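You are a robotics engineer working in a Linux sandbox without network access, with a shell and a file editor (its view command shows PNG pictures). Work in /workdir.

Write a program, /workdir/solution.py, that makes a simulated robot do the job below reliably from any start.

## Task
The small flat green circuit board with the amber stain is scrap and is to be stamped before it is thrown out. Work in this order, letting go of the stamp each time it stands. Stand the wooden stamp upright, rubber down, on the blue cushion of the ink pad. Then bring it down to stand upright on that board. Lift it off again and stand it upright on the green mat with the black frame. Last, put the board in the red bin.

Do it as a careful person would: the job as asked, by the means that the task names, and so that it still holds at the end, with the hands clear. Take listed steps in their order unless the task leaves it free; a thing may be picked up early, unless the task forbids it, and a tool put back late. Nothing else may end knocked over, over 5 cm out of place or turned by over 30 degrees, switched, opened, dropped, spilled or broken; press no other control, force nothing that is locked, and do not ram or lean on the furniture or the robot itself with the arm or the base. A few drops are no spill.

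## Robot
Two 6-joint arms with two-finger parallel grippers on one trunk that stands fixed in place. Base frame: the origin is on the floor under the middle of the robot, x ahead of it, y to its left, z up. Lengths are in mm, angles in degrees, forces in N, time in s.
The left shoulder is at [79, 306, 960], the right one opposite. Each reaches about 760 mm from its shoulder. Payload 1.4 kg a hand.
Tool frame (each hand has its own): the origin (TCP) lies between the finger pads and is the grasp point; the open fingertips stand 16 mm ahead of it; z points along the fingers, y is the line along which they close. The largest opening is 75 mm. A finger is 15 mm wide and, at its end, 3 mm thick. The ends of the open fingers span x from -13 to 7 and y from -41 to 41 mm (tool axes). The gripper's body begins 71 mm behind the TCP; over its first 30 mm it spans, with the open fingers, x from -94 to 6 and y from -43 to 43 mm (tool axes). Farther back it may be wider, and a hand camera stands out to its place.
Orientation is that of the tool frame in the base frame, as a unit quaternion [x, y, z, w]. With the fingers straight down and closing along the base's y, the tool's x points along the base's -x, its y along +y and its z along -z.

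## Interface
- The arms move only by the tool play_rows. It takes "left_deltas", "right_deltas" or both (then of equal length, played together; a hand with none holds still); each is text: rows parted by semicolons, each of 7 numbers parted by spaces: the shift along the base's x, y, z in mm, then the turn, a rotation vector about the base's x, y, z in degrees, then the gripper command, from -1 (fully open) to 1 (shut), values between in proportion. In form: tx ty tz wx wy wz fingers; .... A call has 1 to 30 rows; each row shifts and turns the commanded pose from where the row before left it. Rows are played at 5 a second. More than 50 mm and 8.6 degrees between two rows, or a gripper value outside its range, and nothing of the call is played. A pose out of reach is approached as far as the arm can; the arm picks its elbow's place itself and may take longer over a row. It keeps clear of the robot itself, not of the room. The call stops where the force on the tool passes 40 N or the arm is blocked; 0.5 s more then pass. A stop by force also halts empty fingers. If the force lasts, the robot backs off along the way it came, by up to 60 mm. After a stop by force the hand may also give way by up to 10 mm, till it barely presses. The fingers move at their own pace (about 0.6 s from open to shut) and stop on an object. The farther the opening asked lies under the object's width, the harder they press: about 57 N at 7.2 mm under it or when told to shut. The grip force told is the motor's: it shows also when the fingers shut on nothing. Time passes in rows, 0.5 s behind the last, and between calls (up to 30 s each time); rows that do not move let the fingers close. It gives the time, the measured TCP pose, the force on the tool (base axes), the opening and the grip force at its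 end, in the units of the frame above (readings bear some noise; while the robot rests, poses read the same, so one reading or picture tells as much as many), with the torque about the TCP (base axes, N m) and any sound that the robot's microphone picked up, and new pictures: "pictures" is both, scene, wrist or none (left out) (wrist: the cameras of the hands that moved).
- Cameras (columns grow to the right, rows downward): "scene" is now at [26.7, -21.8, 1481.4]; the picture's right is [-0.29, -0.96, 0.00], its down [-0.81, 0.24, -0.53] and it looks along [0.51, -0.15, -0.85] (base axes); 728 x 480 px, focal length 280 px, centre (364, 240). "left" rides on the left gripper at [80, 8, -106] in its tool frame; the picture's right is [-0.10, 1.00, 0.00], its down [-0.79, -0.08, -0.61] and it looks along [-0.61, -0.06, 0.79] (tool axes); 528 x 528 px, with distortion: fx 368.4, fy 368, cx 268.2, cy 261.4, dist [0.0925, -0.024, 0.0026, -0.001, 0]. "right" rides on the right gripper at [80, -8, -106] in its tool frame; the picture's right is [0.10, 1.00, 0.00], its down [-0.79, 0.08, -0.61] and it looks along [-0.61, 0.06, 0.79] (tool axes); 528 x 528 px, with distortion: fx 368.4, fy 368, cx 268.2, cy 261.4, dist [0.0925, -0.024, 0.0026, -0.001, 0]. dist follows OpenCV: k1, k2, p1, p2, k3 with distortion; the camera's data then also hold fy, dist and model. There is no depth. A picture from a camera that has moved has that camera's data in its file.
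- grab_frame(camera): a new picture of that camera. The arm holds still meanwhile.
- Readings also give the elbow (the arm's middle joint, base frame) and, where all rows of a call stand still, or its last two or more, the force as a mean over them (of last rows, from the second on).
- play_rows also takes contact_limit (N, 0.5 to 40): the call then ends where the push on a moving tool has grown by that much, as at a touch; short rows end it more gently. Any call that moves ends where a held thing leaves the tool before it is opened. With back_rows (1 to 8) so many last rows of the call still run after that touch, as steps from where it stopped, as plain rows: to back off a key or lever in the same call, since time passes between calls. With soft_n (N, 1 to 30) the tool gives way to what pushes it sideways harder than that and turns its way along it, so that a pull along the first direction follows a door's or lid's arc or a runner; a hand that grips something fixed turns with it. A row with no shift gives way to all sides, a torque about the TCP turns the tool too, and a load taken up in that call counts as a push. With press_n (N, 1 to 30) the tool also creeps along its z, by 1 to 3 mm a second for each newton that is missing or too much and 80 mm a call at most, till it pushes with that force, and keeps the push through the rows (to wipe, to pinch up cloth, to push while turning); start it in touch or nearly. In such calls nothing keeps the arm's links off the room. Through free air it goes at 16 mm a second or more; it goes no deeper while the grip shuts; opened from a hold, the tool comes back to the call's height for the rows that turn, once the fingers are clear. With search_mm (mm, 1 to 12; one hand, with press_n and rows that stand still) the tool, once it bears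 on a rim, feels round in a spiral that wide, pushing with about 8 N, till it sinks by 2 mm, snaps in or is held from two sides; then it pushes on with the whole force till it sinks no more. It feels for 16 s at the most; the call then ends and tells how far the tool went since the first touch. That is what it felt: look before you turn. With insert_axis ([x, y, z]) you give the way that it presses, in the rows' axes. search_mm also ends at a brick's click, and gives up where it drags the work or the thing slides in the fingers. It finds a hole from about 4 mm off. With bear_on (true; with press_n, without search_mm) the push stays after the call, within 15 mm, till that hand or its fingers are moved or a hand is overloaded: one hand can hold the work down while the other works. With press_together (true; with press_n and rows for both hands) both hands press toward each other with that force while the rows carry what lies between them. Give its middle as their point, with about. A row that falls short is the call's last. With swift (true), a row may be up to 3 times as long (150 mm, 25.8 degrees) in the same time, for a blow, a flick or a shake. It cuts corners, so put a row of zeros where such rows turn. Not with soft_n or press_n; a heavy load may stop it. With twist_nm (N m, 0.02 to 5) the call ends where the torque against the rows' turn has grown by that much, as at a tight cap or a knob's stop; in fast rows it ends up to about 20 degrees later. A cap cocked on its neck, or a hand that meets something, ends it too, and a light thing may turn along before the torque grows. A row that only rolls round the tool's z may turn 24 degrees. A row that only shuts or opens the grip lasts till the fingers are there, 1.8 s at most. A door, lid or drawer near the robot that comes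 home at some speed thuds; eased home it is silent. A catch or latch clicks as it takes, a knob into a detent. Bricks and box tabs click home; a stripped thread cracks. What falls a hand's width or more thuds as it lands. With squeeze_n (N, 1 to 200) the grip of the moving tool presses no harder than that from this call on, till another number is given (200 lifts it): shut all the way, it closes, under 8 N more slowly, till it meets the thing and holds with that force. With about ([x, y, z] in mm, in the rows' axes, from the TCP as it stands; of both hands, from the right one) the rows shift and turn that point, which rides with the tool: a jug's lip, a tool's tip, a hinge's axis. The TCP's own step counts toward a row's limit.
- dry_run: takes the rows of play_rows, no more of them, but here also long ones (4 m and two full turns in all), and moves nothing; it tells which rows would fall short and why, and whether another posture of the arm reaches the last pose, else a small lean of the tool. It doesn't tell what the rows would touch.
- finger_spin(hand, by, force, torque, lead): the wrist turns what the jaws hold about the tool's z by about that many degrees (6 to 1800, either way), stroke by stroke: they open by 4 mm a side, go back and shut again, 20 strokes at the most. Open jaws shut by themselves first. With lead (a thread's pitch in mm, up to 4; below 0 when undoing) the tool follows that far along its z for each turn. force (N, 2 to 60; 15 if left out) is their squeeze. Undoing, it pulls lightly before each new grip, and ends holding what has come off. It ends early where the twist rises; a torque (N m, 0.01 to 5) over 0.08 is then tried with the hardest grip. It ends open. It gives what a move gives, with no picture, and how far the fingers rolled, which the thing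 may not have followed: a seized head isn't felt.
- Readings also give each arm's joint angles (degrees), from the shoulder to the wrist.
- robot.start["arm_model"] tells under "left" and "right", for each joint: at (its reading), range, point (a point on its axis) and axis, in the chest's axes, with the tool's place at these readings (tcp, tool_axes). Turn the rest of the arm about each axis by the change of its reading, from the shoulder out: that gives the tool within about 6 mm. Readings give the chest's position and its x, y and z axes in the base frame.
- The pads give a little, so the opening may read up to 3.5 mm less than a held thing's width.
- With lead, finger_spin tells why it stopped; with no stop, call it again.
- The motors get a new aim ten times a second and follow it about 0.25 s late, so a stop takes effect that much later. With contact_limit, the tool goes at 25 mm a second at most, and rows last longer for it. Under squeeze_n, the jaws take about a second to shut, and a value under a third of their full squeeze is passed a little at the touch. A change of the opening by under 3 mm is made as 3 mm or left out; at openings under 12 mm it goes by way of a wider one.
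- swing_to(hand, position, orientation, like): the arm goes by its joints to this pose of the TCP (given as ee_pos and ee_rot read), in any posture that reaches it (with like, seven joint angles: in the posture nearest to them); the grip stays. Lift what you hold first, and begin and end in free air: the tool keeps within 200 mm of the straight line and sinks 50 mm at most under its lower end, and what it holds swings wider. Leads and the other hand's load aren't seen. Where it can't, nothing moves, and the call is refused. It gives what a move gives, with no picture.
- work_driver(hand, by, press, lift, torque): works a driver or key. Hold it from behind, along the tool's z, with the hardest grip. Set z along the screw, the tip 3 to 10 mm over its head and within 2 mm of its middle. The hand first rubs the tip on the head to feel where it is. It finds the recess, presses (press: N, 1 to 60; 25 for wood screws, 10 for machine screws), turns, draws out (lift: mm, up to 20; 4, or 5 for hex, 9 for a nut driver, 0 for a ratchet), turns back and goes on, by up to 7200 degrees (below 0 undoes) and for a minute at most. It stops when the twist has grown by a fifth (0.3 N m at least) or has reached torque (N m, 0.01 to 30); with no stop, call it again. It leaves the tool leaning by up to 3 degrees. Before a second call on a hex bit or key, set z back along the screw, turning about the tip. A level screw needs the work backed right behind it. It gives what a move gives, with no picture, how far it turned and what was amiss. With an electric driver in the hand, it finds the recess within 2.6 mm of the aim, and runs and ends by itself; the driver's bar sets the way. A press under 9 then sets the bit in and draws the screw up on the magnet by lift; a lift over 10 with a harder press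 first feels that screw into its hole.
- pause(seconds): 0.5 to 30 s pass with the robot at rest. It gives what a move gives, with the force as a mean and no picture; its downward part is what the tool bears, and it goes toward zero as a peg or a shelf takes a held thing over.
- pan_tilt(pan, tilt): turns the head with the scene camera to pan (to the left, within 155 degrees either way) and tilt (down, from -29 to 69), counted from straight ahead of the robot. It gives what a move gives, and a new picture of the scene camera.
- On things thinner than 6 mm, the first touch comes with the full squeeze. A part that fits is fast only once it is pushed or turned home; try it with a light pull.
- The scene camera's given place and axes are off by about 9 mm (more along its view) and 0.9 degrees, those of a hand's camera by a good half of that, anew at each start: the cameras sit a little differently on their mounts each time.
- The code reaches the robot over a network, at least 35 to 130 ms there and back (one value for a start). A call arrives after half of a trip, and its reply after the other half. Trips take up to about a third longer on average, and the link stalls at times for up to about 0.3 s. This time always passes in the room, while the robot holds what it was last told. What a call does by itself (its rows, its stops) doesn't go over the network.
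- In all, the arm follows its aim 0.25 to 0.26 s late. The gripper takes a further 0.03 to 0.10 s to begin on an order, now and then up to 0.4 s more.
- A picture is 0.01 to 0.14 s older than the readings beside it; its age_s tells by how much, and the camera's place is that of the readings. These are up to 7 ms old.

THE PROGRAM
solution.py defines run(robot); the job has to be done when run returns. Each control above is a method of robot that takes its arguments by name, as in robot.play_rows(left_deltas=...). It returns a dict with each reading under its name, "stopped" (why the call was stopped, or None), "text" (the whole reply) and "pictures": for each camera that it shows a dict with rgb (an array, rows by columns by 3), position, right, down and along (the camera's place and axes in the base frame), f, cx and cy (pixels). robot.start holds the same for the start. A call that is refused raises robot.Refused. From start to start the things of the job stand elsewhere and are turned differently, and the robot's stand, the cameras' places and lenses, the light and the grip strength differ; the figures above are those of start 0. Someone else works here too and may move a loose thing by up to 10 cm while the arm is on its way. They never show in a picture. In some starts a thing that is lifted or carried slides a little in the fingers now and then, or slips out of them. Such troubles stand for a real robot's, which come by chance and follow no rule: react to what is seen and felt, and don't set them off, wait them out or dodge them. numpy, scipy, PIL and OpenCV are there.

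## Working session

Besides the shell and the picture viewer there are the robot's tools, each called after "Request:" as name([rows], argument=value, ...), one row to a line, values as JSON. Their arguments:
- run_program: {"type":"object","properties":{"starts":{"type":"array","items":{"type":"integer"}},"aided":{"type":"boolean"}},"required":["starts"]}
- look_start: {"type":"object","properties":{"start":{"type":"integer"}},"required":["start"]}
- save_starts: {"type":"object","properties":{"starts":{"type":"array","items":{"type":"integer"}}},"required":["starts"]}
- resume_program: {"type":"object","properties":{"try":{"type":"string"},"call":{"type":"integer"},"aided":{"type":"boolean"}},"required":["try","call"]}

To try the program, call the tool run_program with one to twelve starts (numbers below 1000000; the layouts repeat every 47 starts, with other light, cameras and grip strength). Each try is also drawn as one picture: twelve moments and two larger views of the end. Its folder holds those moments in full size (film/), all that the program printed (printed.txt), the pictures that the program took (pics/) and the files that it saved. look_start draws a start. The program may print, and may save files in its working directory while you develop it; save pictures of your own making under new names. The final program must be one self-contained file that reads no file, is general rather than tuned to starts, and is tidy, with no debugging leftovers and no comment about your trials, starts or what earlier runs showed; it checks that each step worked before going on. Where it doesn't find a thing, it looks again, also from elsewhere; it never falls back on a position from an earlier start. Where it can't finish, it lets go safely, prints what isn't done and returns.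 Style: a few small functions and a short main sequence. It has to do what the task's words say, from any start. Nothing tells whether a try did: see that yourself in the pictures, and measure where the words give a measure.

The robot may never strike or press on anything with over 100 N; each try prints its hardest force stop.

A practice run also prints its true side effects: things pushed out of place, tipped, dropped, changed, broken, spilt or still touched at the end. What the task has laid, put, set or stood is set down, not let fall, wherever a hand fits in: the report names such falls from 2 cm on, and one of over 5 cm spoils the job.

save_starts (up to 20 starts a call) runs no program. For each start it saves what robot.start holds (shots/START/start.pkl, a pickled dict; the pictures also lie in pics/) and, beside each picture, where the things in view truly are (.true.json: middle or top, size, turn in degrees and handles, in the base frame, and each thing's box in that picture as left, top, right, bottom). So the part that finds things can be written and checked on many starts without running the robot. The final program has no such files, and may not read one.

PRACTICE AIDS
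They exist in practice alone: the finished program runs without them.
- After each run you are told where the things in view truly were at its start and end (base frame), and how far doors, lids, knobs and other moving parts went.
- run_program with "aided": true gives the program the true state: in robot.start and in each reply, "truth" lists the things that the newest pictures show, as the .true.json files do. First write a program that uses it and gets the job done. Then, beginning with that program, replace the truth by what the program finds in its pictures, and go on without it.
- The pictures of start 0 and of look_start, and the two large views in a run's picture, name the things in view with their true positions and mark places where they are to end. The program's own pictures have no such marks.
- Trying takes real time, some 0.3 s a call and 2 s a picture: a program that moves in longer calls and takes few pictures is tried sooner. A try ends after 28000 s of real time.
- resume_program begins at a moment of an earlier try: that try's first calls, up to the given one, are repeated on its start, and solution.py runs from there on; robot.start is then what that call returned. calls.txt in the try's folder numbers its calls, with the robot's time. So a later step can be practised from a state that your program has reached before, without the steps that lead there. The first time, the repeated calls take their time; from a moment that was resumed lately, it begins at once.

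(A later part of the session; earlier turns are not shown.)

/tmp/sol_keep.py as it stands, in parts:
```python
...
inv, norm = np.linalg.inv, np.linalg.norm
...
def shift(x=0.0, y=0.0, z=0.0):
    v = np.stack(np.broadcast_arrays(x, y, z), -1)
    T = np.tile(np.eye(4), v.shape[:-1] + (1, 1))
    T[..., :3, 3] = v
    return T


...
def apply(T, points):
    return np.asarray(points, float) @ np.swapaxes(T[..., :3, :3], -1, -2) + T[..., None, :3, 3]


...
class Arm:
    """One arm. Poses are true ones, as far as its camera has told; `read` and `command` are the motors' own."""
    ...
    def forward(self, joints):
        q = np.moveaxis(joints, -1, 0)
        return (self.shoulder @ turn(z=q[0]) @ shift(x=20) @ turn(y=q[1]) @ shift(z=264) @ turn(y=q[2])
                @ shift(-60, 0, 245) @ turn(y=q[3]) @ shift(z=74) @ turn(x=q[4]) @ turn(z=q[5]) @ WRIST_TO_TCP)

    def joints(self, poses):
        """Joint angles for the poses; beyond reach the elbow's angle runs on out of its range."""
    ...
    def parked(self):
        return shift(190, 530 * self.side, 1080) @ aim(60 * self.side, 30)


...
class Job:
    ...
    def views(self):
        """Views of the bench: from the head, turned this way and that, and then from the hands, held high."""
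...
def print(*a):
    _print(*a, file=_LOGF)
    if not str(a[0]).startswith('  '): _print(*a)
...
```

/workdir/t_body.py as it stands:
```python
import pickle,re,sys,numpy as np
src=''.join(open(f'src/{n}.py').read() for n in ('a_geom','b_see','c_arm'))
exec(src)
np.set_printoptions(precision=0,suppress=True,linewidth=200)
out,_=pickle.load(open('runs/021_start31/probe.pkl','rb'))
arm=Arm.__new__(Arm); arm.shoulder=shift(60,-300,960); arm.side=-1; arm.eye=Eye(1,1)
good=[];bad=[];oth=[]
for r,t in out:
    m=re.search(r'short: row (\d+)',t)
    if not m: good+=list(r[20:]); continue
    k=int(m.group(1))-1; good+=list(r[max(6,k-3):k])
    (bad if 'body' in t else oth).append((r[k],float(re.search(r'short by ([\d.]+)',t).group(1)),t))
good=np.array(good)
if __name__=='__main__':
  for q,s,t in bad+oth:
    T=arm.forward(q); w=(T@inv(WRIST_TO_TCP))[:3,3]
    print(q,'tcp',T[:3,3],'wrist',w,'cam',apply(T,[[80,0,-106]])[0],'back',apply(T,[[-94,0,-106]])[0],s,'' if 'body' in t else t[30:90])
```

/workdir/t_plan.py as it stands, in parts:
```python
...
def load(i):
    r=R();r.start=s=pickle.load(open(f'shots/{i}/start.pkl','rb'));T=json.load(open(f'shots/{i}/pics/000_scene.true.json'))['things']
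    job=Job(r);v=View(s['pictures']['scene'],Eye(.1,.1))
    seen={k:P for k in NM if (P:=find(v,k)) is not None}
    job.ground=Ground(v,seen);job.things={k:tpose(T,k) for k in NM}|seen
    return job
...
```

```bash
cd /workdir && cat > t_body2.py <<'E'
from t_body import *
PTS=np.array([(80,0,-106),(95,0,-130),(-94,0,-100),(-44,0,-166)])
def feats(q):
    T=arm.forward(q); p=apply(T,PTS)
    def seg(y): return np.hypot(np.hypot(p[...,0]-60,p[...,1]-y),(p[...,2]-1000).clip(0))
    beam=np.hypot((p[...,0]-90).clip(0),(p[...,2]-915).clip(0))
    return seg(-300),seg(300),beam
for q,s,t in bad+oth: print(q,*feats(q),s)
a,b,c=feats(good)
print('good own',np.sort(a[:,0])[:40:2],np.sort(a[:,1])[:40:2],np.sort(a[:,3])[:40:2]); print('other',np.sort(b[:,3])[:20]); print('beam',np.sort(c,0)[:20].T)
E
python t_body2.py
```

```text
[ 66. -13. 142.  52.  45.   3.] [ 75.  54. 243. 192.] [561. 566. 428. 437.] [ 83.  93. 135. 130.] 10.0
[  5. -61. 142.  51. -10.  -8.] [ 41.  21. 205. 157.] [605. 613. 602. 614.] [ 91.  95. 250. 227.] 13.0
[ 49. -50. 150.  32.  19.  16.] [ 96.  74. 223. 157.] [522. 532. 506. 521.] [ 51.  50. 218. 187.] 10.0
[-47. -45. 165.   9. -66.  34.] [ 92.  68. 209. 137.] [578. 572. 735. 704.] [ 83.  68. 182. 130.] 6.0
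[ 96. -43. 158.  42.  77.  48.] [ 90.  76. 171. 122.] [516. 525. 463. 485.] [  0.   0. 156. 121.] 7.0
[-13. -59. 161.  22.  24.  15.] [ 95.  73. 196. 123.] [622. 601. 701. 635.] [ 65.  44. 206. 163.] 17.0
[-17. -59. 145.  39.  29.  19.] [ 87.  67. 219. 160.] [626. 602. 722. 649.] [ 93.  84. 250. 222.] 6.0
[-42.   6. 135.  65. -49. -26.] [ 79.  72. 251. 214.] [648. 658. 747. 759.] [ 74.  82. 199. 156.] 11.0
[-80. -29. 152.  45. -53.  14.] [ 72.  52. 208. 149.] [622. 605. 796. 744.] [ 94. 100.  98. 122.] 9.0
[-53.   0. 150.  33. -65.  -6.] [ 81.  57. 246. 190.] [627. 626. 776. 760.] [ 53.  38. 166. 100.] 11.0
[-26.  -8. 136.  63. -65. -33.] [ 83.  67. 251. 203.] [617. 632. 686. 711.] [ 82.  76. 245. 196.] 5.0
[-76.   9. 134.  74. -64. -40.] [ 79.  70. 253. 212.] [672. 669. 828. 807.] [ 67.  75. 118.  90.] 10.0
[ 25. -59. 143.  48. -13. -11.] [ 54.  32. 209. 156.] [589. 606. 541. 583.] [ 85.  86. 237. 221.] 12.0
[-28.  -4. 141.  56. -70. -21.] [ 79.  58. 248. 195.] [602. 615. 697. 713.] [ 79.  72. 228. 172.] 13.0
[-36. -62. 144.  43. -23. -12.] [ 67.  44. 216. 160.] [643. 636. 696. 666.] [ 88.  85. 258. 225.] 5.0
[-11. -71. 153.  29.  36.  12.] [ 91.  68. 202. 135.] [637. 615. 697. 628.] [ 84.  67. 246. 203.] 11.0
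[ 56. -46. 161.  44.  59.  52.] [ 75.  70. 158. 108.] [541. 532. 552. 517.] [ 13.   0. 163. 114.] 18.0
[ 61. -38. 152.  61.  66.  -2.] [ 60.  51. 175. 121.] [638. 641. 503. 507.] [103. 111. 148. 135.] 14.0
[ 76. -52. 171.   7.  46.  28.] [118. 103. 180. 116.] [487. 498. 468. 489.] [  2.   0. 137.  98.] 20.0
[ 76.  -0. 164. -41.  35. -70.] [212. 191. 284. 206.] [497. 518. 332. 403.] [138. 132.  43.  54.] 4.0
[ 64. -53. 145.  60.  58.  56.] [ 87.  84. 184. 140.] [522. 516. 558. 531.] [ 55.  53. 225. 192.] 9.0
[ 79.  30. 142. -64.  41. 101.] [448. 444. 342. 318.] [157. 156. 323. 295.] [  7.  11. 113.  37.] 8.0
[ -9. -36. 142.  48.   9.  18.] [ 79.  63. 231. 179.] [589. 574. 698. 649.] [ 86.  90. 235. 217.] 4.0
[ 67.   3. 141.  53.  59.  28.] [ 78.  65. 252. 204.] [542. 540. 436. 421.] [ 36.  41. 137.  90.] 10.0
[-48.   4. 134.  71. -60. -30.] [ 81.  69. 254. 213.] [647. 655. 766. 771.] [ 89.  93. 199. 153.] 9.0
[-39. -33. 148.  58. -61.   8.] [ 68.  57. 194. 143.] [562. 566. 697. 692.] [114. 125. 184. 159.] 4.0
[ -6. -39. 139.  52.   6.  10.] [ 63.  47. 229. 182.] [593. 584. 676. 641.] [ 96. 104. 247. 229.] 4.0
[ 18. -52. 149.  36.  11.  10.] [ 81.  56. 221. 156.] [570. 569. 597. 583.] [ 71.  63. 244. 205.] 18.0
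[ 81.  -5. 152. -17.  74.  42.] [255. 248. 266. 239.] [365. 361. 382. 367.] [ 46.  20. 151.  89.] 14.0
[ 30. -47. 161.  19.  24.   4.] [ 89.  61. 212. 137.] [578. 577. 561. 550.] [ 54.  26. 207. 154.] 8.0
[ 55. -22. 134.  83.  62.  23.] [ 69.  68. 218. 182.] [602. 598. 516. 495.] [143. 152. 211. 194.] 11.0
[ 25. -36. 144.  38.   1.   2.] [ 88.  62. 244. 182.] [566. 573. 550. 560.] [ 76.  74. 238. 210.] 5.0
[ 50.   8. 131.  88.  63.  56.] [ 75.  71. 246. 210.] [550. 536. 516. 461.] [ 84.  87. 202. 152.] 9.0
[ 91.   5. 170. -56.  53. -66.] [164. 138. 265. 188.] [496. 519. 336. 412.] [86. 77. 13. 33.] 12.0
[-51. -19. 137.  73. -62. -14.] [ 67.  60. 222. 180.] [607. 610. 745. 738.] [129. 138. 198. 175.] 13.0
[ 86.  53.  64.  18.  65. -48.] [439. 414. 597. 528.] [217. 225.  86.  83.] [123. 115.  96.  98.] 18.0
[ 86.  55.  72.   8.  66. -26.] [430. 407. 587. 520.] [213. 221.  95.  90.] [77. 57. 76. 46.] 22.0
[ 86.  45.  63.  52.  69. -21.] [378. 358. 546. 488.] [260. 269. 118. 136.] [141. 140. 138. 145.] 13.0
good own [51. 63. 67. 72. 73. 75. 76. 78. 79. 80. 81. 83. 84. 86. 86. 87. 87. 87. 88. 89.] [33. 45. 52. 55. 58. 59. 62. 65. 66. 67. 68. 68. 69. 70. 71. 71. 71. 72. 73. 74.] [ 77.  86.  89.  92.  95. 100. 101. 103. 104. 106. 107. 108. 109. 110. 111. 113. 114. 115. 116. 117.]
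other [102. 105. 106. 118. 124. 124. 128. 130. 143. 145. 145. 147. 148. 150. 152. 154. 154. 156. 156. 161.]
beam [[ 1.  1.  5.  5.  6. 10. 12. 13. 14. 16. 16. 18. 18. 20. 20. 21. 21. 21. 22. 23.]
 [ 0.  0.  0.  0.  0.  0.  0.  1.  4.  5.  6.  6.  6.  6.  9. 10. 11. 13. 14. 15.]
 [26. 32. 42. 43. 44. 45. 52. 56. 58. 59. 59. 63. 63. 64. 64. 65. 65. 67. 70. 72.]
 [36. 40. 45. 49. 50. 54. 55. 57. 57. 58. 58. 59. 63. 64. 64. 66. 67. 67. 69. 71.]]
```

```bash
cd /workdir && cat > t_body3.py <<'E'
from t_body import *
def room(T):
    x, y, z = np.moveaxis(apply(T, [(88, 0, -118), (-70, 0, -135)]), -1, 0)
    own = norm([x - 60, y + 300, (z - 1030).clip(0)], axis=0) - 85
    other = np.hypot(x - 60, y - 300) - 130
    beam = np.hypot((x - 90).clip(0), (z - 915).clip(0)) - (35, 55)
    return own.min(-1), other.min(-1), beam.min(-1)
for run,n,p in (('020_start25',170,(237.1,112.7,953.3)),('020_start31',151,(263.1,-238,952.5))):
    L=pickle.load(open(f'runs/{run}/views.pkl','rb'))
    T=[l for l in L if l['n']==n][0]['carrier'].copy(); T[:3,3]=p
    print(arm.joints(T),apply(T,[(88, 0, -118), (-70, 0, -135),(-44,0,-166)]).ravel(),room(T))
print('bad',np.array([min(room(arm.forward(q))) for q,s,t in bad+oth]))
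g=np.min(room(arm.forward(good)),0); print('good <0',(g<0).mean(),np.percentile(g,(0.1,1,2,5)))
l=Arm.__new__(Arm); l.shoulder=shift(60,300,960); l.side=1; print(l.joints(l.parked()), room(arm.parked()))
E
python t_body3.py
```

```text
[87. 45. 70. 59. 67. -2.] [ 124.   27.  994.  115.  185. 1008.   86.  160. 1019.] (np.float64(248.48969227298556), np.float64(-2.6127684325507516), np.float64(41.60645449001392))
[ 61.   1. 136.  60.  67.  19.] [ 122. -245.  994.  203. -108. 1005.  164. -112. 1015.] (np.float64(-1.9248297725082324), np.float64(302.73121454370136), np.float64(50.100134442897726))
bad [-21. -57.  -1.  -5. -35.  -1.  -9. -11. -24. -17. -11. -12. -43. -18. -31.  -6. -35. -36. -35. -10.  -1. -27. -15. -15. -12. -34. -33. -17.  -2. -10. -44. -10. -14. -32. -42. -58. -49. -22.]
good <0 0.02494802494802495 [-36. -14.  -3.  16.]
[ 61. -16.  97.  69.   0.   1.] (np.float64(83.36222761252813), np.float64(585.6297570161233), np.float64(190.52970940740775))
```

```bash
cd /workdir && grep -n "board plan" runs/020_start26/log.txt; awk '/board plan/{n++} n>=2' runs/020_start26/log.txt | tail -75 | cut -c1-200
```

```text
154:  board plan: here 274174318848.46 there 0.05 0.08 inside 162 goal 34.0 0.0 10.0
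175:  board plan: here 1745707.13 there 0.07 0.08 inside 114 goal 34.0 0.0 10.0
195:  board plan: here 0.13 there 0.08 0.09 inside 40 goal 34.0 -30.0 0.0
   > 149 follow slide_board bring_to_edge [ 379.7 -142.3  901.2] lag [24.1  3.6 15.5  1.1 -6.4 -0.1] F [4.7 1.1 8.1] w 74.7
   > 150 follow slide_board bring_to_edge [ 361.6 -144.5  901.1] lag [29.4  5.  15.4  1.1 -7.2  0.4] F [5.6 0.  7.8] w 74.7
   > 151 follow slide_board bring_to_edge [ 356.3 -145.1  901. ] lag [29.4  5.8 15.3  1.2 -7.2  0.7] F [4.9 1.3 7.8] w 74.7
  slid [-79.4   0.7  -2.7   0.1  -6.3  10.4] asked [-79.4  -0.1  -0.1   0.1   0.1  10.1]
   > 152 follow relax slide_board [ 357.6 -144.6  901.7] lag [ 1.3  0.5  0.7  0.2 -0.6  0. ] F [0.9 0.6 0.3] w 74.7
   > 153 follow move slide_board [ 355.8 -145.9  940.6] lag [-1.8 -1.3 -6.1 -0.5  0.7  0. ] F [-2.1 -0.9 -3.1] w 74.7
   > 154 follow travel sightings [ 305.3 -171.9 1008. ] lag [ 0.2 -1.1 -4.4 -0.7  0.5 -0.2] F [ 0.4 -0.6 -2. ] w 74.7
  155 find board hand ov 0.99 [ 360.8 -138.2  885. ] yaw 3 lean 0.0 err [ 6.8 -8.2] 1 true z 885.0 tilt 0 [-1.2 -7.2  0.3  6.5]
  edge 83 321.2000000000005
  board plan: here 0.13 there 0.08 0.09 inside 40 goal 34.0 -30.0 0.0
   > 156 follow travel approach [272.  -96.6 968.8] lag [-0.  -2.  -0.9 -0.   0.5 -0.4] F [ 0.8 -4.  -0.1] w 74.7
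   * [([354.0, -130.0, 887.0], 2.0, 0, [885.0, 890.0]), ([468.0, -402.0, 907.0], 164.0, 0, [885.0, 929.0])]
  157 find board hand ov 1.00 [ 383.5 -129.1  885. ] yaw 6 lean 0.0 err [29.5  0.9] 4 true z 885.0 tilt 0 [ -1.2  -5.3   5.8 -10.5]
   > 158 follow travel approach [271.7 -89.8 957.3] lag [-1.2  0.6 -4.4 -0.1  0.9 -0.6] F [-0.3  2.9 -1.8] w 74.7
   * [([354.0, -130.0, 887.0], 2.0, 0, [885.0, 890.0]), ([468.0, -402.0, 907.0], 164.0, 0, [885.0, 929.0])]
  159 track board hand ov 0.99 [ 382.9 -128.8  881.4] yaw 5 lean 0.8 err [28.9  1.2] 3 true z 885.0 tilt 0 [ -1.2  -5.3   5.8 -10.5]
   > 160 follow move settle [271.9 -89.1 916. ] lag [-0.8  0.8  1.2  0.7  0.   0.1] F [-0.6  0.9  1.6] w 74.7
   * [([354.0, -130.0, 887.0], 2.0, 0, [885.0, 890.0]), ([468.0, -402.0, 907.0], 164.0, 0, [885.0, 929.0])]
   > 161 follow move settle [ 325.3 -101.8  906.3] lag [-1.6  2.1 -5.7  0.1  1.1  0.5] F [-0.6  3.1 -0.7] w 74.7
   * [([354.0, -130.0, 887.0], 2.0, 0, [885.0, 890.0]), ([468.0, -402.0, 907.0], 164.0, 0, [885.0, 929.0])]
   > 162 follow move settle [ 326.2 -105.3  912. ] lag [-2.1  0.5 -5.1 -0.6  1.   0.5] F [-0.1 -0.2 -1.5] w 74.7
   * [([354.0, -130.0, 887.0], 2.0, 0, [885.0, 890.0]), ([468.0, -402.0, 907.0], 164.0, 0, [885.0, 929.0])]
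   > 163 scoop_board bin_board attempt [ 327.9 -106.   955.8] lag [-1.1 -0.1 -9.4 -0.5  0.9  0.4] F [ 0.4  0.6 -2.8] w 0.8
   * [([382.0, -130.0, 926.0], -6.0, 19, [896.0, 956.0]), ([468.0, -402.0, 907.0], 164.0, 0, [885.0, 929.0])]
   > 164 grip scoop_board bin_board [ 328.  -105.9  956. ] lag [-1.  -0.  -9.2 -0.5  0.9  0.4] F [-0.7 -0.1 -2.6] w 0.8
   * [([382.0, -130.0, 926.0], -6.0, 19, [896.0, 956.0]), ([468.0, -402.0, 907.0], 164.0, 0, [885.0, 929.0])]
   > 165 follow move scoop_board [ 364.7 -106.3  996. ] lag [-4.3 -0.4 -9.2 -1.2  0.9  0.4] F [-0.6  0.  -2.6] w 0.6
   * [([424.0, -128.0, 970.0], -3.0, 18, [941.0, 998.0]), ([468.0, -402.0, 907.0], 164.0, 0, [885.0, 929.0])]
  166 track board head ov 0.96 [ 427.9 -135.3  963.4] yaw -4 lean 17.5 err [ 3.9 -7.3] -1 true z 941.0 tilt 18 
  in hand [ 1.6 -6.   0.2  2.9  9.7  0.8]
   > 167 follow travel approach [ 357.7 -366.2 1060.7] lag [-3.3 -0.7 -6.  -0.3  1.5  0. ] F [-0.1  0.4 -2.8] w 0.6
  168 find bin hand ov 0.98 [ 488.8 -403.9  885. ] yaw 164 lean 0.1 err [17.5 -1. ] -0 true z 885.0 tilt 0 [ 3.2 -4.1  4.9 17.6]
   > 169 follow travel approach [ 427.5 -337.  1007. ] lag [-6.9 -1.9 -6.6 -1.   1.8  0.1] F [-2.5 -0.9 -1.8] w 0.6
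  170 track bin hand ov 0.98 [ 488.1 -403.1  885.1] yaw 163 lean 0.3 err [16.7 -0.1] -1 true z 885.0 tilt 0 [ 3.2 -4.1  4.9 17.6]
   > 171 follow move settle [ 431.4 -334.9  994.3] lag [-1.9 -0.6  0.7 -0.4  1.   0.4] F [0.2 0.1 1.3] w 0.6
   * [([489.0, -373.0, 971.0], -13.0, 31, [923.0, 1019.0]), ([468.0, -402.0, 907.0], 164.0, 0, [885.0, 929.0])]
   > 172 follow move settle [ 433.7 -333.7  992.6] lag [-1.3 -0.  -0.4 -0.2  0.9  0.4] F [-0.4 -0.4  2.5] w 0.6
   * [([491.0, -372.0, 970.0], -13.0, 32, [922.0, 1018.0]), ([468.0, -402.0, 907.0], 164.0, 0, [885.0, 929.0])]
   > 173 follow move touch_down [ 439.  -332.8  972.8] lag [ 3.6  0.8  9.8  0.3 -1.7  0. ] F [ 0.6 -0.7  2.7] w 0.6
   * [([498.0, -372.0, 955.0], -14.0, 31, [910.0, 1000.0]), ([468.0, -402.0, 907.0], 164.0, 0, [885.0, 929.0])]
   > 174 follow move touch_down [ 440.7 -332.8  969.2] lag [ 5.3  0.8 14.2  0.2 -2.7 -0.1] F [0.2 0.3 3.9] w 0.6
   * [([500.0, -373.0, 953.0], -14.0, 30, [909.0, 996.0]), ([468.0, -402.0, 907.0], 164.0, 0, [885.0, 929.0])]
   > 175 follow move touch_down [ 442.1 -333.2  966.9] lag [ 6.7  0.4 15.9  0.2 -3.2 -0.2] F [0.1 0.2 3.2] w 0.6
   * [([501.0, -373.0, 952.0], -14.0, 30, [909.0, 994.0]), ([468.0, -402.0, 907.0], 164.0, 0, [885.0, 929.0])]
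   > 176 follow move touch_down [ 443.2 -333.4  964.6] lag [ 7.8  0.2 17.6  0.2 -3.6 -0.3] F [1.1 1.  4.6] w 0.6
   * [([503.0, -373.0, 951.0], -14.0, 30, [909.0, 992.0]), ([468.0, -402.0, 907.0], 164.0, 0, [885.0, 929.0])]
   > 177 follow move touch_down [ 444.7 -333.5  962.5] lag [ 9.3  0.1 19.5  0.  -4.1 -0.5] F [-0.4  0.2  4.4] w 0.8
   * [([504.0, -374.0, 950.0], -14.0, 30, [909.0, 991.0]), ([468.0, -402.0, 907.0], 164.0, 0, [885.0, 929.0])]
   > 178 follow move touch_down [ 445.8 -333.5  960.2] lag [10.4  0.1 21.2 -0.1 -4.6 -0.5] F [2.9 0.5 3.7] w 0.8
   * [([506.0, -374.0, 949.0], -15.0, 29, [909.0, 989.0]), ([468.0, -402.0, 907.0], 164.0, 0, [885.0, 929.0])]
   > 179 follow move touch_down [ 446.5 -333.7  958.7] lag [11.1 -0.1 23.7 -0.  -5.  -0.5] F [ 0.1 -0.1  4.4] w 0.8
   * [([506.0, -375.0, 948.0], -15.0, 29, [909.0, 987.0]), ([467.0, -402.0, 907.0], 164.0, 0, [885.0, 929.0])]
   > 180 follow move seat_board [ 446.4 -355.7  952.2] lag [ 0.4  2.3  4.4  0.2 -0.4  0.3] F [0.2 0.3 2. ] w 0.6
   * [([505.0, -397.0, 942.0], -14.0, 23, [907.0, 978.0]), ([467.0, -402.0, 907.0], 164.0, 0, [885.0, 929.0])]
   > 181 follow move touch_down [ 447.8 -356.6  950. ] lag [ 1.8  1.4  7.2  0.1 -1.   0.2] F [0.7 1.3 2.2] w 0.6
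   * [([507.0, -398.0, 941.0], -14.0, 23, [907.0, 976.0]), ([467.0, -402.0, 907.0], 164.0, 0, [885.0, 929.0])]
   > 182 follow move touch_down [ 450.8 -356.5  945.9] lag [ 4.8  1.5 11.1  0.2 -2.3  0. ] F [0.4 0.2 3.1] w 0.6
   * [([510.0, -399.0, 940.0], -14.0, 22, [907.0, 973.0]), ([467.0, -402.0, 907.0], 164.0, 0, [885.0, 929.0])]
   > 183 follow move touch_down [ 452.3 -356.8  943.8] lag [ 6.3  1.2 13.   0.  -2.7  0.1] F [0.4 0.9 3.4] w 0.6
   * [([511.0, -399.0, 939.0], -14.0, 22, [907.0, 971.0]), ([467.0, -402.0, 907.0], 164.0, 0, [885.0, 929.0])]
   > 184 follow move touch_down [ 452.8 -356.8  942.1] lag [ 6.8  1.2 15.3  0.1 -3.2  0.1] F [1.2 1.5 3.9] w 0.6
   * [([512.0, -400.0, 939.0], -14.0, 22, [907.0, 970.0]), ([467.0, -402.0, 907.0], 164.0, 0, [885.0, 929.0])]
  heights 5.102940411523832 5.73329351106122
   > 185 follow relax seat_board [ 453.3 -357.   943. ] lag [ 0.5 -0.2  0.9 -0.1 -0.3 -0. ] F [-0.1  0.1  0.1] w 0.6
   * [([512.0, -400.0, 939.0], -14.0, 22, [907.0, 971.0]), ([467.0, -402.0, 907.0], 164.0, 0, [885.0, 929.0])]
   > 186 grip seat_board bin_board [ 452.7 -357.2  941.9] lag [-0.1 -0.4 -0.2 -0.1  0.  -0.1] F [-0.2  0.4 -0.7] w 15.8
   * [([513.0, -398.0, 931.0], -12.0, 18, [903.0, 960.0]), ([467.0, -402.0, 907.0], 164.0, 0, [885.0, 929.0])]
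   > 187 follow move seat_board [ 404.  -331.4  957.8] lag [ 3.1 -0.   0.1  0.1 -0.2  0.4] F [2.8 0.2 0. ] w 15.8
   * [([516.0, -404.0, 923.0], -12.0, 9, [912.0, 934.0]), ([468.0, -401.0, 907.0], 164.0, 0, [885.0, 929.0])]
   > 188 follow travel park [ 190.4 -529.8 1061.4] lag [ 0.4  0.2 -1.  -0.2  0.3  0.5] F [ 0.7  2.  -2.3] w 15.8
  189 find stamp head ov 0.78 [ 705.2 -105.9  884.9] yaw -4 lean 0.9 err [  8.5 -10. ] -1 true z 888.0 tilt 0 
  189 track stamp head ov 0.77 [ 702.4 -105.3  887.8] yaw -4 lean 1.7 err [ 5.2 -9.4] -1 true z 888.0 tilt 0 
  green 2009 4374 2808
Done.
end t 351.2 calls 190 cpu 57
```

```bash
cd /workdir && grep -H "in hand" runs/01[7-9]*/log.txt runs/020*/log.txt | sed 's/runs.//;s/.log.txt//' ; grep -A3 -H "in hand" runs/01[7-9]*/log.txt runs/020*/log.txt | grep -c .
```

```text
017_start2:  117 find bin hand ov 0.98 [ 584.9 -462.7  885. ] yaw -178 lean 0.0 err [5.4 2.2] -1 true z 885.0 tilt 0 [-0.  -1.3  0.3  4.6]
017_start2:  in hand [15.1  0.1  1.4  1.2  1.8 -0.6]
017_start2:  165 find bin hand ov 0.99 [ 586.9 -464.4  885. ] yaw -177 lean 0.0 err [7.4 0.4] 0 true z 885.0 tilt 0 [ 0.7 -0.9 -0.2  8.3]
017_start2:  167 track bin hand ov 0.99 [ 588.6 -462.1  885. ] yaw -176 lean 0.2 err [9.1 2.6] 1 true z 885.0 tilt 0 [ 0.7 -0.9 -0.2  8.3]
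017_start45:  106 find bin hand ov 0.98 [ 528.5 -129.8  885. ] yaw 87 lean 0.0 err [-1.3 16.7] 8 true z 885.0 tilt 0 [-5.2  3.7 -5.7 -5.8]
017_start45:  193 find bin hand ov 0.98 [ 525.3 -125.7  885. ] yaw 89 lean 0.0 err [-4.7 20.8] 10 true z 885.0 tilt 0 [-5.8  3.9 -7.4 -6. ]
017_start45:  285 find bin hand ov 0.98 [ 525.1 -125.3  885. ] yaw 90 lean 0.0 err [-4.9 21.2] 11 true z 885.0 tilt 0 [-5.9  3.8 -7.7 -5.9]
017_start45:  373 find bin hand ov 0.98 [ 524.9 -125.4  885. ] yaw 90 lean 0.0 err [-5.  21.1] 11 true z 885.0 tilt 0 [-6.   3.9 -7.8 -6.3]
017_start45:  463 find bin hand ov 0.98 [ 524.9 -125.3  885. ] yaw 90 lean 0.0 err [-5.1 21.2] 11 true z 885.0 tilt 0 [-5.9  3.8 -7.8 -6.2]
017_start46:  113 find bin hand ov 0.98 [ 492.7 -389.8  884.8] yaw 165 lean 0.1 err [ 5.3 -0.9] 4 true z 885.0 tilt 0 [-0.2  6.4 -6.6 -5. ]
017_start46:  in hand [-6.8  0.5  4.4 -5.2 -6.4 -5.5]
017_start46:  161 find bin hand ov 0.99 [ 473.  -393.5  884.8] yaw 159 lean 0.1 err [-14.2  -4.2] -2 true z 885.0 tilt 0 [ -7.    0.   -4.8 -22.4]
017_start46:  163 track bin hand ov 0.98 [ 470.4 -395.5  886.2] yaw 158 lean 0.2 err [-16.8  -6.2] -3 true z 885.0 tilt 0 [ -7.    0.   -4.8 -22.4]
017_start9:  124 find bin hand ov 0.98 [ 557.8 -446.3  884.8] yaw -157 lean 0.1 err [ 3.6 -2.6] -0 true z 885.0 tilt 0 [ 0.6  3.2 -0.6 -1.2]
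017_start9:  in hand [-29.    5.2  -6.9  -4.3  -3.8   0.8]
017_start9:  187 find bin hand ov 0.99 [ 549.4 -450.2  884.8] yaw -158 lean 0.1 err [-4.9 -6.6] -1 true z 885.0 tilt 0 [-0.3  2.1 -3.7  4. ]
017_start9:  189 track bin hand ov 0.98 [ 550.2 -451.1  884.7] yaw -158 lean 0.4 err [-4.  -7.4] -1 true z 885.0 tilt 0 [-0.3  2.1 -3.7  4. ]
018_start11:  114 find bin hand ov 0.98 [ 513.  -296.3  884.8] yaw -176 lean 0.1 err [4.5 8.5] 7 true z 885.0 tilt 0 [-1.5 -0.8  0.5  3. ]
018_start11:  in hand [-7.3  9.7 -8.1 -1.8  1.1  1.4]
018_start11:  143 find bin hand ov 0.98 [ 517.  -301.   884.8] yaw 180 lean 0.1 err [8.5 4. ] 3 true z 885.0 tilt 0 [ 0.9 -2.7  5.1  0.1]
018_start11:  145 track bin hand ov 0.98 [ 517.3 -300.9  884.8] yaw 180 lean 0.1 err [8.8 4.1] 3 true z 885.0 tilt 0 [ 0.9 -2.7  5.1  0.1]
018_start12:  117 find bin hand ov 0.98 [ 422.2 -295.1  885. ] yaw -26 lean 0.0 err [ 4.3 -1.6] -1 true z 885.0 tilt 0 [ 0.2 -5.9  0.2  3.1]
018_start12:  in hand [-15.1  -0.8   5.9   3.1   7.6   1.7]
018_start12:  164 find bin hand ov 0.99 [ 435.4 -298.1  885. ] yaw -26 lean 0.0 err [17.6 -4.6] -1 true z 885.0 tilt 0 [ 0.9 -2.8  3.5  7.5]
018_start12:  166 track bin hand ov 0.97 [ 438.  -298.1  883.7] yaw -26 lean 0.4 err [20.2 -4.6] -1 true z 885.0 tilt 0 [ 0.9 -2.8  3.5  7.5]
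018_start4:  120 find bin hand ov 0.98 [ 467.9 -481.8  885. ] yaw -62 lean 0.0 err [ 4.5 -4.9] 0 true z 885.0 tilt 0 [ 0.3  2.8 -0.1 -4. ]
018_start4:  137 find bin hand ov 0.98 [ 467.6 -481.5  885. ] yaw -62 lean 0.0 err [ 4.2 -4.6] 0 true z 885.0 tilt 0 [ 0.3  2.9 -0.1 -4.3]
018_start4:  in hand [-14.2  13.4  -9.   -3.   -1.2   0.4]
018_start4:  166 find bin hand ov 0.99 [ 459.2 -481.5  885. ] yaw -63 lean 0.0 err [-4.2 -4.6] -1 true z 885.0 tilt 0 [ 0.4  1.9 -3.  -4.7]
018_start4:  168 track bin hand ov 0.98 [ 461.4 -479.6  882.8] yaw -64 lean 0.7 err [-2.1 -2.8] -2 true z 885.0 tilt 0 [ 0.4  1.9 -3.  -4.7]
018_start45:  116 find bin hand ov 0.98 [ 533.8 -137.   885. ] yaw 81 lean 0.0 err [4.3 9.5] 2 true z 885.0 tilt 0 [-2.8  3.7  0.7 -5.3]
018_start45:  in hand [26.5 -6.6 20.9 -3.8 -3.  -3.9]
018_start45:  153 find bin hand ov 0.99 [ 524.7 -135.1  885. ] yaw 79 lean 0.0 err [-4.7 11.3] 0 true z 885.0 tilt 0 [ -2.3   1.6  -1.9 -13.9]
018_start45:  155 track bin hand ov 0.99 [ 521.8 -130.6  882.6] yaw 80 lean 0.5 err [-7.6 15.8] 1 true z 885.0 tilt 0 [ -2.3   1.6  -1.9 -13.9]
018_start5:  110 find bin hand ov 0.99 [ 406.6 -550.4  885.1] yaw -106 lean 0.0 err [5.7 4.2] 1 true z 885.0 tilt 0 [-1.6 -2.8  0.4  3.8]
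018_start5:  in hand [ 1.3 -1.3 -1.1  1.6  2.  -2.4]
018_start5:  192 find bin hand ov 0.98 [ 406.1 -558.   885.1] yaw -107 lean 0.0 err [ 5.1 -3.4] 0 true z 885.0 tilt 0 [ 0.1 -1.4  2.9  0.7]
018_start5:  194 track bin hand ov 0.99 [ 406.8 -557.3  884.6] yaw -107 lean 0.7 err [ 5.8 -2.6] -0 true z 885.0 tilt 0 [ 0.1 -1.4  2.9  0.7]
018_start6:  116 find bin hand ov 0.99 [ 468.  -265.8  884.8] yaw 119 lean 0.1 err [4.4 3.3] 1 true z 885.0 tilt 0 [-1.4 -1.3  0.5  4. ]
018_start6:  in hand [-2.5  0.6  1.1 -0.3 -0.5 -0.6]
018_start6:  146 find bin hand ov 0.98 [ 471.5 -268.6  884.8] yaw 118 lean 0.0 err [7.9 0.5] 0 true z 885.0 tilt 0 [-0.4 -1.6  2.3 -0.9]
018_start6:  148 track bin hand ov 0.98 [ 470.7 -265.7  886.3] yaw 119 lean 0.6 err [7.  3.4] 1 true z 885.0 tilt 0 [-0.4 -1.6  2.3 -0.9]
018_start7:  107 find bin hand ov 0.98 [ 513.4 -198.5  884.9] yaw -134 lean 0.0 err [ 4. -2.] -2 true z 885.0 tilt 0 [-0.5  0.3  0.4  2.5]
018_start7:  in hand [ 3.1  1.5  1.4 -1.3 -0.8  0.2]
018_start7:  136 find bin hand ov 0.97 [ 509.2 -197.3  884.8] yaw -134 lean 0.0 err [-0.3 -0.8] -2 true z 885.0 tilt 0 [-1.7 -0.2 -0.2  0.2]
018_start7:  138 track bin hand ov 0.97 [ 509.7 -194.9  883.2] yaw -134 lean 0.5 err [0.2 1.6] -2 true z 885.0 tilt 0 [-1.7 -0.2 -0.2  0.2]
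018_start8:  104 find bin hand ov 0.99 [ 486.9 -444.   885. ] yaw 53 lean 0.0 err [ 7.  -0.2] -1 true z 885.0 tilt 0 [ 1.2 -2.1 -0.5  4.1]
018_start8:  116 find bin hand ov 0.99 [ 486.8 -443.9  885. ] yaw 53 lean 0.0 err [ 6.9 -0.1] -1 true z 885.0 tilt 0 [ 1.2 -2.2 -0.5  3.9]
018_start8:  in hand [ 9.2  3.9 -5.5 -3.4  0.4 -0.7]
018_start8:  148 find bin hand ov 0.98 [ 488.5 -448.   885. ] yaw 53 lean 0.0 err [ 8.6 -4.2] -1 true z 885.0 tilt 0 [ 1.5 -0.2  0.4  8.2]
018_start8:  150 track bin hand ov 0.98 [ 488.8 -446.3  886.8] yaw 53 lean 0.4 err [ 8.9 -2.5] -1 true z 885.0 tilt 0 [ 1.5 -0.2  0.4  8.2]
019_start13:  119 find bin hand ov 0.98 [ 512.8 -403.9  884.9] yaw -82 lean 0.1 err [ 6.3 -0.3] -4 true z 885.0 tilt 0 [ 1.4 -3.3 -0.4  5.7]
019_start13:  in hand [ 7.1 -2.6  4.5  0.8 -0.1 -2. ]
019_start13:  165 find bin hand ov 0.99 [ 514.5 -411.7  884.9] yaw -81 lean 0.1 err [ 8.  -8.2] -3 true z 885.0 tilt 0 [ 2.5  0.7 -1.2 11. ]
019_start13:  167 track bin hand ov 0.99 [ 512.4 -408.6  885.6] yaw -81 lean 0.2 err [ 5.9 -5.1] -3 true z 885.0 tilt 0 [ 2.5  0.7 -1.2 11. ]
019_start14:  112 find bin hand ov 0.98 [ 421.1 -197.3  885. ] yaw -20 lean 0.0 err [5.4 0.5] 1 true z 885.0 tilt 0 [ 1.  -3.5 -0.3  3.4]
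019_start14:  216 find bin hand ov 0.97 [ 420.2 -199.7  884.9] yaw -20 lean 0.0 err [ 4.4 -1.9] 1 true z 885.0 tilt 0 [ 0.6 -3.3 -0.1  3.5]
019_start14:  312 find bin hand ov 0.98 [ 420.4 -199.3  884.9] yaw -20 lean 0.0 err [ 4.7 -1.5] 1 true z 885.0 tilt 0 [ 0.5 -3.2 -0.1  3.4]
019_start14:  414 find bin hand ov 0.97 [ 420.  -198.5  884.9] yaw -20 lean 0.0 err [ 4.3 -0.7] 1 true z 885.0 tilt 0 [ 0.4 -3.4 -0.   3.5]
019_start14:  510 find bin hand ov 0.97 [ 420.3 -199.1  884.9] yaw -20 lean 0.0 err [ 4.6 -1.3] 1 true z 885.0 tilt 0 [ 0.7 -3.3 -0.1  3.6]
019_start15:  112 find bin hand ov 0.98 [ 432.6 -293.3  884.8] yaw -136 lean 0.1 err [3.  0.3] -1 true z 885.0 tilt 0 [ 1.3  0.1 -0.5  2.7]
019_start15:  in hand [ 3.2  1.6  3.9 -0.8 -0.5 -2.6]
019_start15:  159 find bin hand ov 0.98 [ 430.8 -292.5  884.8] yaw -136 lean 0.1 err [1.3 1. ] -1 true z 885.0 tilt 0 [-1.1  0.7 -0.3 -1.1]
019_start15:  161 track bin hand ov 0.99 [ 429.6 -289.9  884.4] yaw -136 lean 0.2 err [0.1 3.7] -1 true z 885.0 tilt 0 [-1.1  0.7 -0.3 -1.1]
019_start16:  129 find bin hand ov 0.99 [ 495.2 -482.4  885. ] yaw 60 lean 0.0 err [ 4.9 -2.4] 1 true z 885.0 tilt 0 [ 0.9  3.1 -0.3 -4.2]
019_start16:  in hand [-21.9   1.2   7.6  -7.4  -6.8  -5. ]
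019_start16:  163 find bin hand ov 0.98 [ 493.7 -481.   885. ] yaw 60 lean 0.0 err [ 3.4 -0.9] 1 true z 885.0 tilt 0 [-0.3  0.5 -1.5 -0.7]
019_start16:  165 track bin hand ov 0.97 [ 492.5 -484.   887.8] yaw 61 lean 0.4 err [ 2.2 -4. ] 2 true z 885.0 tilt 0 [-0.3  0.5 -1.5 -0.7]
019_start18:  120 find bin hand ov 0.98 [ 498.3 -323.5  884.9] yaw -68 lean 0.0 err [3.6 0.2] -2 true z 885.0 tilt 0 [ 1.2 -1.  -0.5  3. ]
019_start18:  in hand [-6.6 -3.  11.2  0.3  0.9 -1.8]
019_start18:  170 find bin hand ov 0.98 [ 502.9 -333.8  884.9] yaw -66 lean 0.0 err [ 6.3 -7. ] -1 true z 885.0 tilt 0 [ 1.3  0.9 -1.1  6.9]
019_start18:  172 track bin hand ov 0.99 [ 503.3 -331.9  884.9] yaw -66 lean 0.3 err [ 6.8 -5.1] -1 true z 885.0 tilt 0 [ 1.3  0.9 -1.1  6.9]
019_start19:  122 find bin hand ov 0.98 [ 407.1 -329.4  885.2] yaw 124 lean 0.1 err [4.2 2.5] 2 true z 885.0 tilt 0 [-0.7  3.4  0.4  0.1]
019_start19:  in hand [ 4.6 -2.4  5.3 -0.5  1.6 -0.5]
019_start19:  169 find bin hand ov 0.98 [ 399.4 -326.9  885.2] yaw 123 lean 0.1 err [-3.5  5.1] 1 true z 885.0 tilt 0 [-0.2  0.7 -1.   2.9]
019_start19:  171 track bin hand ov 0.98 [ 398.8 -327.   885.6] yaw 123 lean 0.3 err [-4.1  4.9] 1 true z 885.0 tilt 0 [-0.2  0.7 -1.   2.9]
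019_start20:  123 find bin hand ov 0.99 [ 429.8 -257.8  884.9] yaw -99 lean 0.0 err [4.3 0.7] 1 true z 885.0 tilt 0 [ 0.5 -0.8 -0.1  3. ]
019_start20:  in hand [ 0.2  3.2 -5.8 -1.7  0.2 -0.8]
019_start20:  174 find bin hand ov 0.99 [ 431.6 -261.4  884.9] yaw -100 lean 0.0 err [ 6.  -2.8] -0 true z 885.0 tilt 0 [ 0.8 -0.8  1.1  0.1]
019_start20:  176 track bin hand ov 0.99 [ 431.6 -259.   887.3] yaw -100 lean 0.4 err [ 6.  -0.4] 0 true z 885.0 tilt 0 [ 0.8 -0.8  1.1  0.1]
019_start21:  122 find bin hand ov 0.99 [ 472.4 -293.2  884.8] yaw -99 lean 0.1 err [3.9 1.3] 3 true z 885.0 tilt 0 [ 0.6 -1.4 -0.1  3. ]
019_start21:  in hand [ 5.2  4.   2.5 -2.5  0.4 -1.4]
019_start21:  153 find bin hand ov 0.99 [ 475.6 -299.8  884.8] yaw -101 lean 0.1 err [ 6.9 -5.3] 1 true z 885.0 tilt 0 [ 2.  -1.   1.9  1.3]
019_start21:  155 track bin hand ov 0.99 [ 475.1 -297.1  886.2] yaw -101 lean 0.4 err [ 6.5 -2.5] 1 true z 885.0 tilt 0 [ 2.  -1.   1.9  1.3]
019_start22:  115 find bin hand ov 0.98 [ 510.5 -297.   884.8] yaw 51 lean 0.1 err [ 5.7 -0.3] -2 true z 885.0 tilt 0 [ 0.3  0.9  0.1 -1.2]
019_start23:  119 find bin hand ov 0.99 [ 508.6 -349.7  885. ] yaw -122 lean 0.0 err [ 3.8 -0.7] 1 true z 885.0 tilt 0 [-0.2  2.6  0.1 -1.3]
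019_start23:  in hand [17.2 -1.8  3.2 -2.7 -1.1 -1.6]
019_start23:  192 find bin hand ov 0.99 [ 503.7 -349.   885. ] yaw -123 lean 0.0 err [-1.2  0.1] -0 true z 885.0 tilt 0 [-1.5  1.2 -1.5 -4.5]
019_start23:  194 track bin hand ov 0.98 [ 503.2 -343.8  884.8] yaw -123 lean 0.3 err [-1.7  5.3] -0 true z 885.0 tilt 0 [-1.5  1.2 -1.5 -4.5]
020_start14:  118 find bin hand ov 0.98 [ 421.  -197.4  885. ] yaw -20 lean 0.0 err [5.3 0.5] 1 true z 885.0 tilt 0 [ 0.9 -3.5 -0.3  3.5]
020_start14:  in hand [-9.6  0.9 -4.6 -0.2 -3.1 -0.9]
020_start14:  148 find bin hand ov 0.99 [ 427.5 -204.6  884.9] yaw -21 lean 0.0 err [11.7 -6.9] 0 true z 885.0 tilt 0 [ 1.3 -1.7  2.3  2.9]
020_start14:  150 track bin hand ov 0.97 [ 427.9 -203.3  884.4] yaw -21 lean 0.8 err [12.1 -5.5] -0 true z 885.0 tilt 0 [ 1.3 -1.7  2.3  2.9]
020_start22:  109 find bin hand ov 0.98 [ 510.5 -296.8  884.8] yaw 51 lean 0.1 err [ 5.7 -0. ] -2 true z 885.0 tilt 0 [ 0.1  1.  -0.2 -1.2]
020_start22:  in hand [ 5.6  1.  10.  -2.8 -6.   0.5]
020_start22:  156 find bin hand ov 0.99 [ 507.4 -298.6  884.8] yaw 52 lean 0.1 err [ 2.6 -1.8] -1 true z 885.0 tilt 0 [ 0.2  1.5 -3.1  0.8]
020_start22:  158 track bin hand ov 0.99 [ 506.  -294.2  883.7] yaw 52 lean 0.5 err [1.1 2.6] -1 true z 885.0 tilt 0 [ 0.2  1.5 -3.1  0.8]
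020_start25:  118 find bin hand ov 0.99 [ 495.2 -209.4  885.2] yaw -51 lean 0.1 err [3.4 4.9] 1 true z 885.0 tilt 0 [ 2.2  3.4 -0.7 -3.1]
020_start25:  135 find bin hand ov 0.99 [ 495.3 -209.3  885.2] yaw -51 lean 0.1 err [3.5 5. ] 1 true z 885.0 tilt 0 [ 2.1  3.4 -0.8 -3.2]
020_start25:  180 find bin hand ov 0.99 [ 494.8 -209.2  885.2] yaw -50 lean 0.1 err [3.1 5.1] 2 true z 885.0 tilt 0 [ 2.2  3.4 -1.1 -2.6]
020_start25:  194 find bin hand ov 0.99 [ 494.8 -209.2  885.2] yaw -50 lean 0.1 err [3.  5.1] 2 true z 885.0 tilt 0 [ 2.2  3.4 -1.1 -3. ]
020_start25:  208 find bin hand ov 0.99 [ 494.8 -209.3  885.2] yaw -50 lean 0.1 err [3.1 5. ] 2 true z 885.0 tilt 0 [ 2.2  3.5 -1.1 -2.5]
020_start26:  122 find bin hand ov 0.98 [ 475.8 -396.   885.1] yaw 164 lean 0.0 err [4.4 7. ] -0 true z 885.0 tilt 0 [-1.3 -6.8  1.7  9.1]
020_start26:  137 find bin hand ov 0.98 [ 475.7 -394.2  885. ] yaw 164 lean 0.1 err [4.4 8.8] -0 true z 885.0 tilt 0 [-1.2 -6.9  0.6  8.4]
020_start26:  in hand [ 1.6 -6.   0.2  2.9  9.7  0.8]
020_start26:  168 find bin hand ov 0.98 [ 488.8 -403.9  885. ] yaw 164 lean 0.1 err [17.5 -1. ] -0 true z 885.0 tilt 0 [ 3.2 -4.1  4.9 17.6]
020_start26:  170 track bin hand ov 0.98 [ 488.1 -403.1  885.1] yaw 163 lean 0.3 err [16.7 -0.1] -1 true z 885.0 tilt 0 [ 3.2 -4.1  4.9 17.6]
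020_start27:  118 find bin hand ov 0.98 [ 508.  -287.   884.8] yaw -89 lean 0.1 err [3.  3.5] 1 true z 885.0 tilt 0 [-1.3 -2.4  0.5  4.7]
020_start27:  in hand [ 8.4  0.6  3.8  0.1 -0.2 -1.6]
020_start27:  167 find bin hand ov 0.98 [ 515.  -293.8  884.8] yaw -89 lean 0.1 err [10.1 -3.3] 1 true z 885.0 tilt 0 [ 1.1 -1.5  2.7 -0.5]
020_start27:  169 track bin hand ov 0.99 [ 515.2 -292.3  887. ] yaw -90 lean 0.5 err [10.2 -1.8] 0 true z 885.0 tilt 0 [ 1.1 -1.5  2.7 -0.5]
020_start28:  110 find bin hand ov 0.98 [ 414.6 -469.2  884.9] yaw -179 lean 0.0 err [4.1 1.8] 0 true z 885.0 tilt 0 [ 0.1 -0.6 -0.1  2.9]
020_start28:  in hand [ 3.8  3.4 -0.5 -1.7 -1.   0.1]
020_start28:  158 find bin hand ov 0.99 [ 411.1 -475.5  884.9] yaw -179 lean 0.0 err [ 0.6 -4.5] -0 true z 885.0 tilt 0 [ 0.5 -0.4  0.3  7.3]
020_start28:  160 track bin hand ov 0.98 [ 412.7 -476.   884.4] yaw -179 lean 0.4 err [ 2.2 -5.1] -0 true z 885.0 tilt 0 [ 0.5 -0.4  0.3  7.3]
020_start29:  142 find bin hand ov 0.99 [ 492.7 -437.   884.8] yaw -89 lean 0.1 err [ 4.7 -2.5] -1 true z 885.0 tilt 0 [-2.4  1.   1.   1.1]
020_start29:  in hand [ 2.5 -3.9  6.4  1.2 -1.5  0.3]
020_start29:  189 find bin hand ov 0.99 [ 490.  -434.2  884.8] yaw -88 lean 0.1 err [2.2 0.3] 0 true z 885.0 tilt 0 [-2.1  0.2 -1.5 -6. ]
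020_start29:  191 track bin hand ov 0.96 [ 491.3 -431.2  885.4] yaw -87 lean 0.2 err [3.4 3.3] 1 true z 885.0 tilt 0 [-2.1  0.2 -1.5 -6. ]
020_start31:  115 find bin hand ov 0.98 [ 483.1 -512.8  885. ] yaw -127 lean 0.0 err [  2.  -12.6] -5 true z 885.0 tilt 0 [ 1.2  2.5 -0.5 -2. ]
020_start32:  184 find bin hand ov 0.98 [ 402.2 -245.3  885. ] yaw -172 lean 0.0 err [ 3.8 -0.8] -2 true z 885.0 tilt 0 [ 0.9 -0.9 -0.4  3.7]
020_start32:  in hand [ 3.7 -3.2 11.2  0.5  1.  -0.5]
020_start32:  216 find bin hand ov 0.98 [ 403.5 -248.7  885. ] yaw -171 lean 0.0 err [ 5.  -4.3] -1 true z 885.0 tilt 0 [ 0.4  0.4 -1.8  4. ]
020_start32:  218 track bin hand ov 0.99 [ 402.8 -248.4  884.1] yaw -171 lean 0.6 err [ 4.4 -3.9] -1 true z 885.0 tilt 0 [ 0.4  0.4 -1.8  4. ]
463
```

```bash
cd /workdir && grep -n "mount\|offset" runs/020_start26/log.txt; ls runs/020_start26/dbg | tail -12; python - <<'E'
import cv2,glob,numpy as np
d='runs/020_start26/dbg/'
ims=[]
for n in ('157','159','166','168'):
    im=cv2.imread(sorted(glob.glob(d+n+'*'))[0])
    if n=='166': im=cv2.resize(im[200:376,300:476],(528,528),interpolation=cv2.INTER_CUBIC)
    ims.append(im)
cv2.imwrite('v/a.png',np.vstack([np.hstack(ims[:2]),np.hstack(ims[2:])]))
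E
```

```text
10:  mount (array([-5.2,  4. ,  3.5]), np.float64(0.7885811037380606), array([148.7, 224. , 358.5, 206. ]))
17:  offset [-3.8  5.7  0. ]
60:  mount (array([ 2.3,  7.8, -2.7]), np.float64(1.013925813287765), array([145.6, 212. , 345.1, 229. ]))
155_board105.jpg
157_board106.jpg
159_board107.jpg
166_board108_scene.jpg
168_bin109.jpg
170_bin110.jpg
189_bin115_scene.jpg
189_board113_scene.jpg
189_cushion112_scene.jpg
189_mat114_scene.jpg
189_stamp111_scene.jpg
189_stamp116_scene.jpg
```

View /workdir/v/a.png

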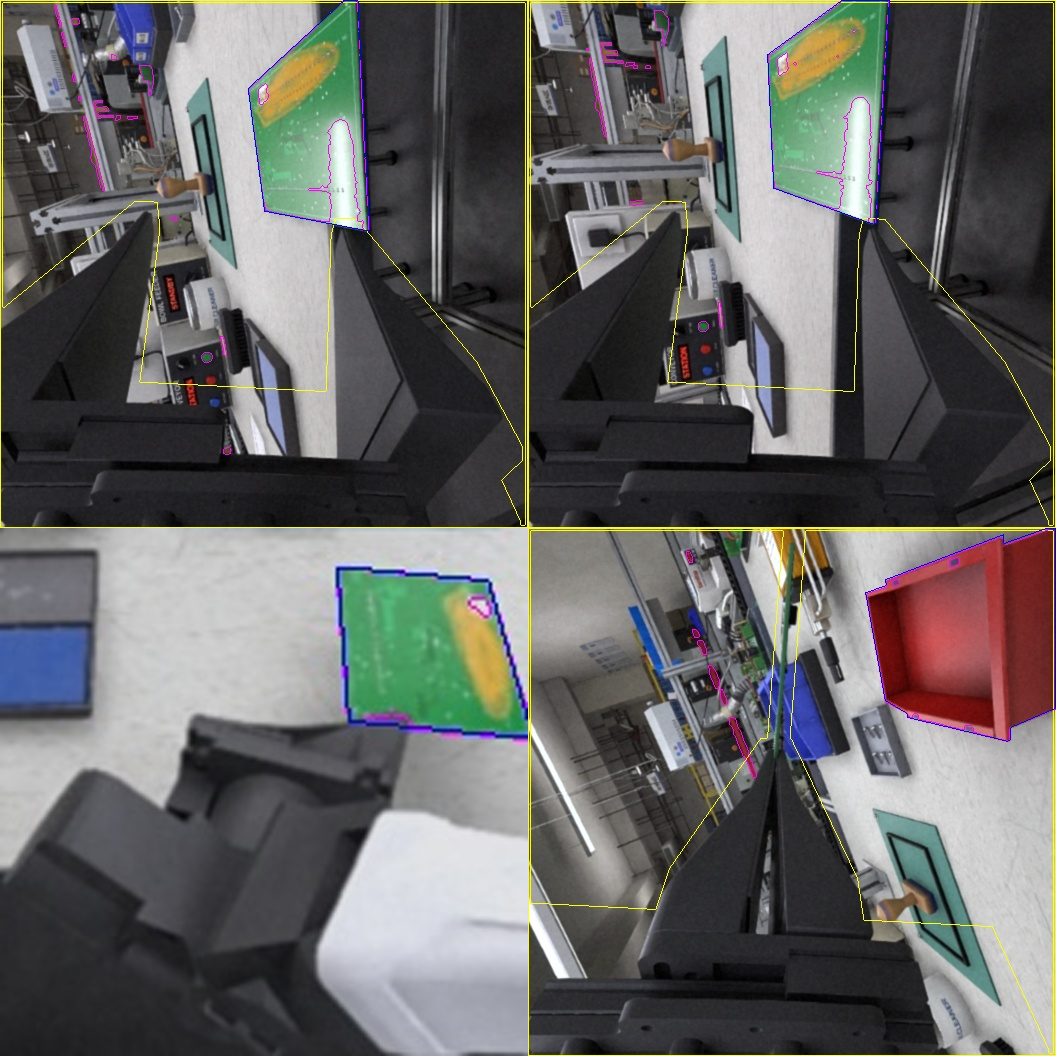

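```bash
cd /workdir && sed -n 160,166p runs/020_start26/calls.txt | cut -c1-200; cat src/a_geom.py src/b_see.py src/c_arm.py > solution.py && cat >> solution.py <<'E'
def run(robot):
    np.set_printoptions(precision=1, suppress=True, linewidth=200)
    for i in range(13):
        r = robot.play_rows(right_deltas=f'0.05 -0.1 {4.0 if i < 12 else 0} 0 0 0 {min(1, -1 + 2 * (i + (i > -1)) / 12):.3f}', pictures='wrist')
        t = [t for t in r['truth'] if 'board' in t['name']]
        print(i, r['right_ee_pos'], r['right_force'], r['right_grip_width'], [(x['centre'], x['yaw'], x['tilt']) for x in t])
E
```

```text
160 297.2 s play_rows
161 299.6 s play_rows
162 300.6 s play_rows
163 303.9 s play_rows
164 305.9 s play_rows
165 307.9 s play_rows
166 309.1 s pan_tilt
```

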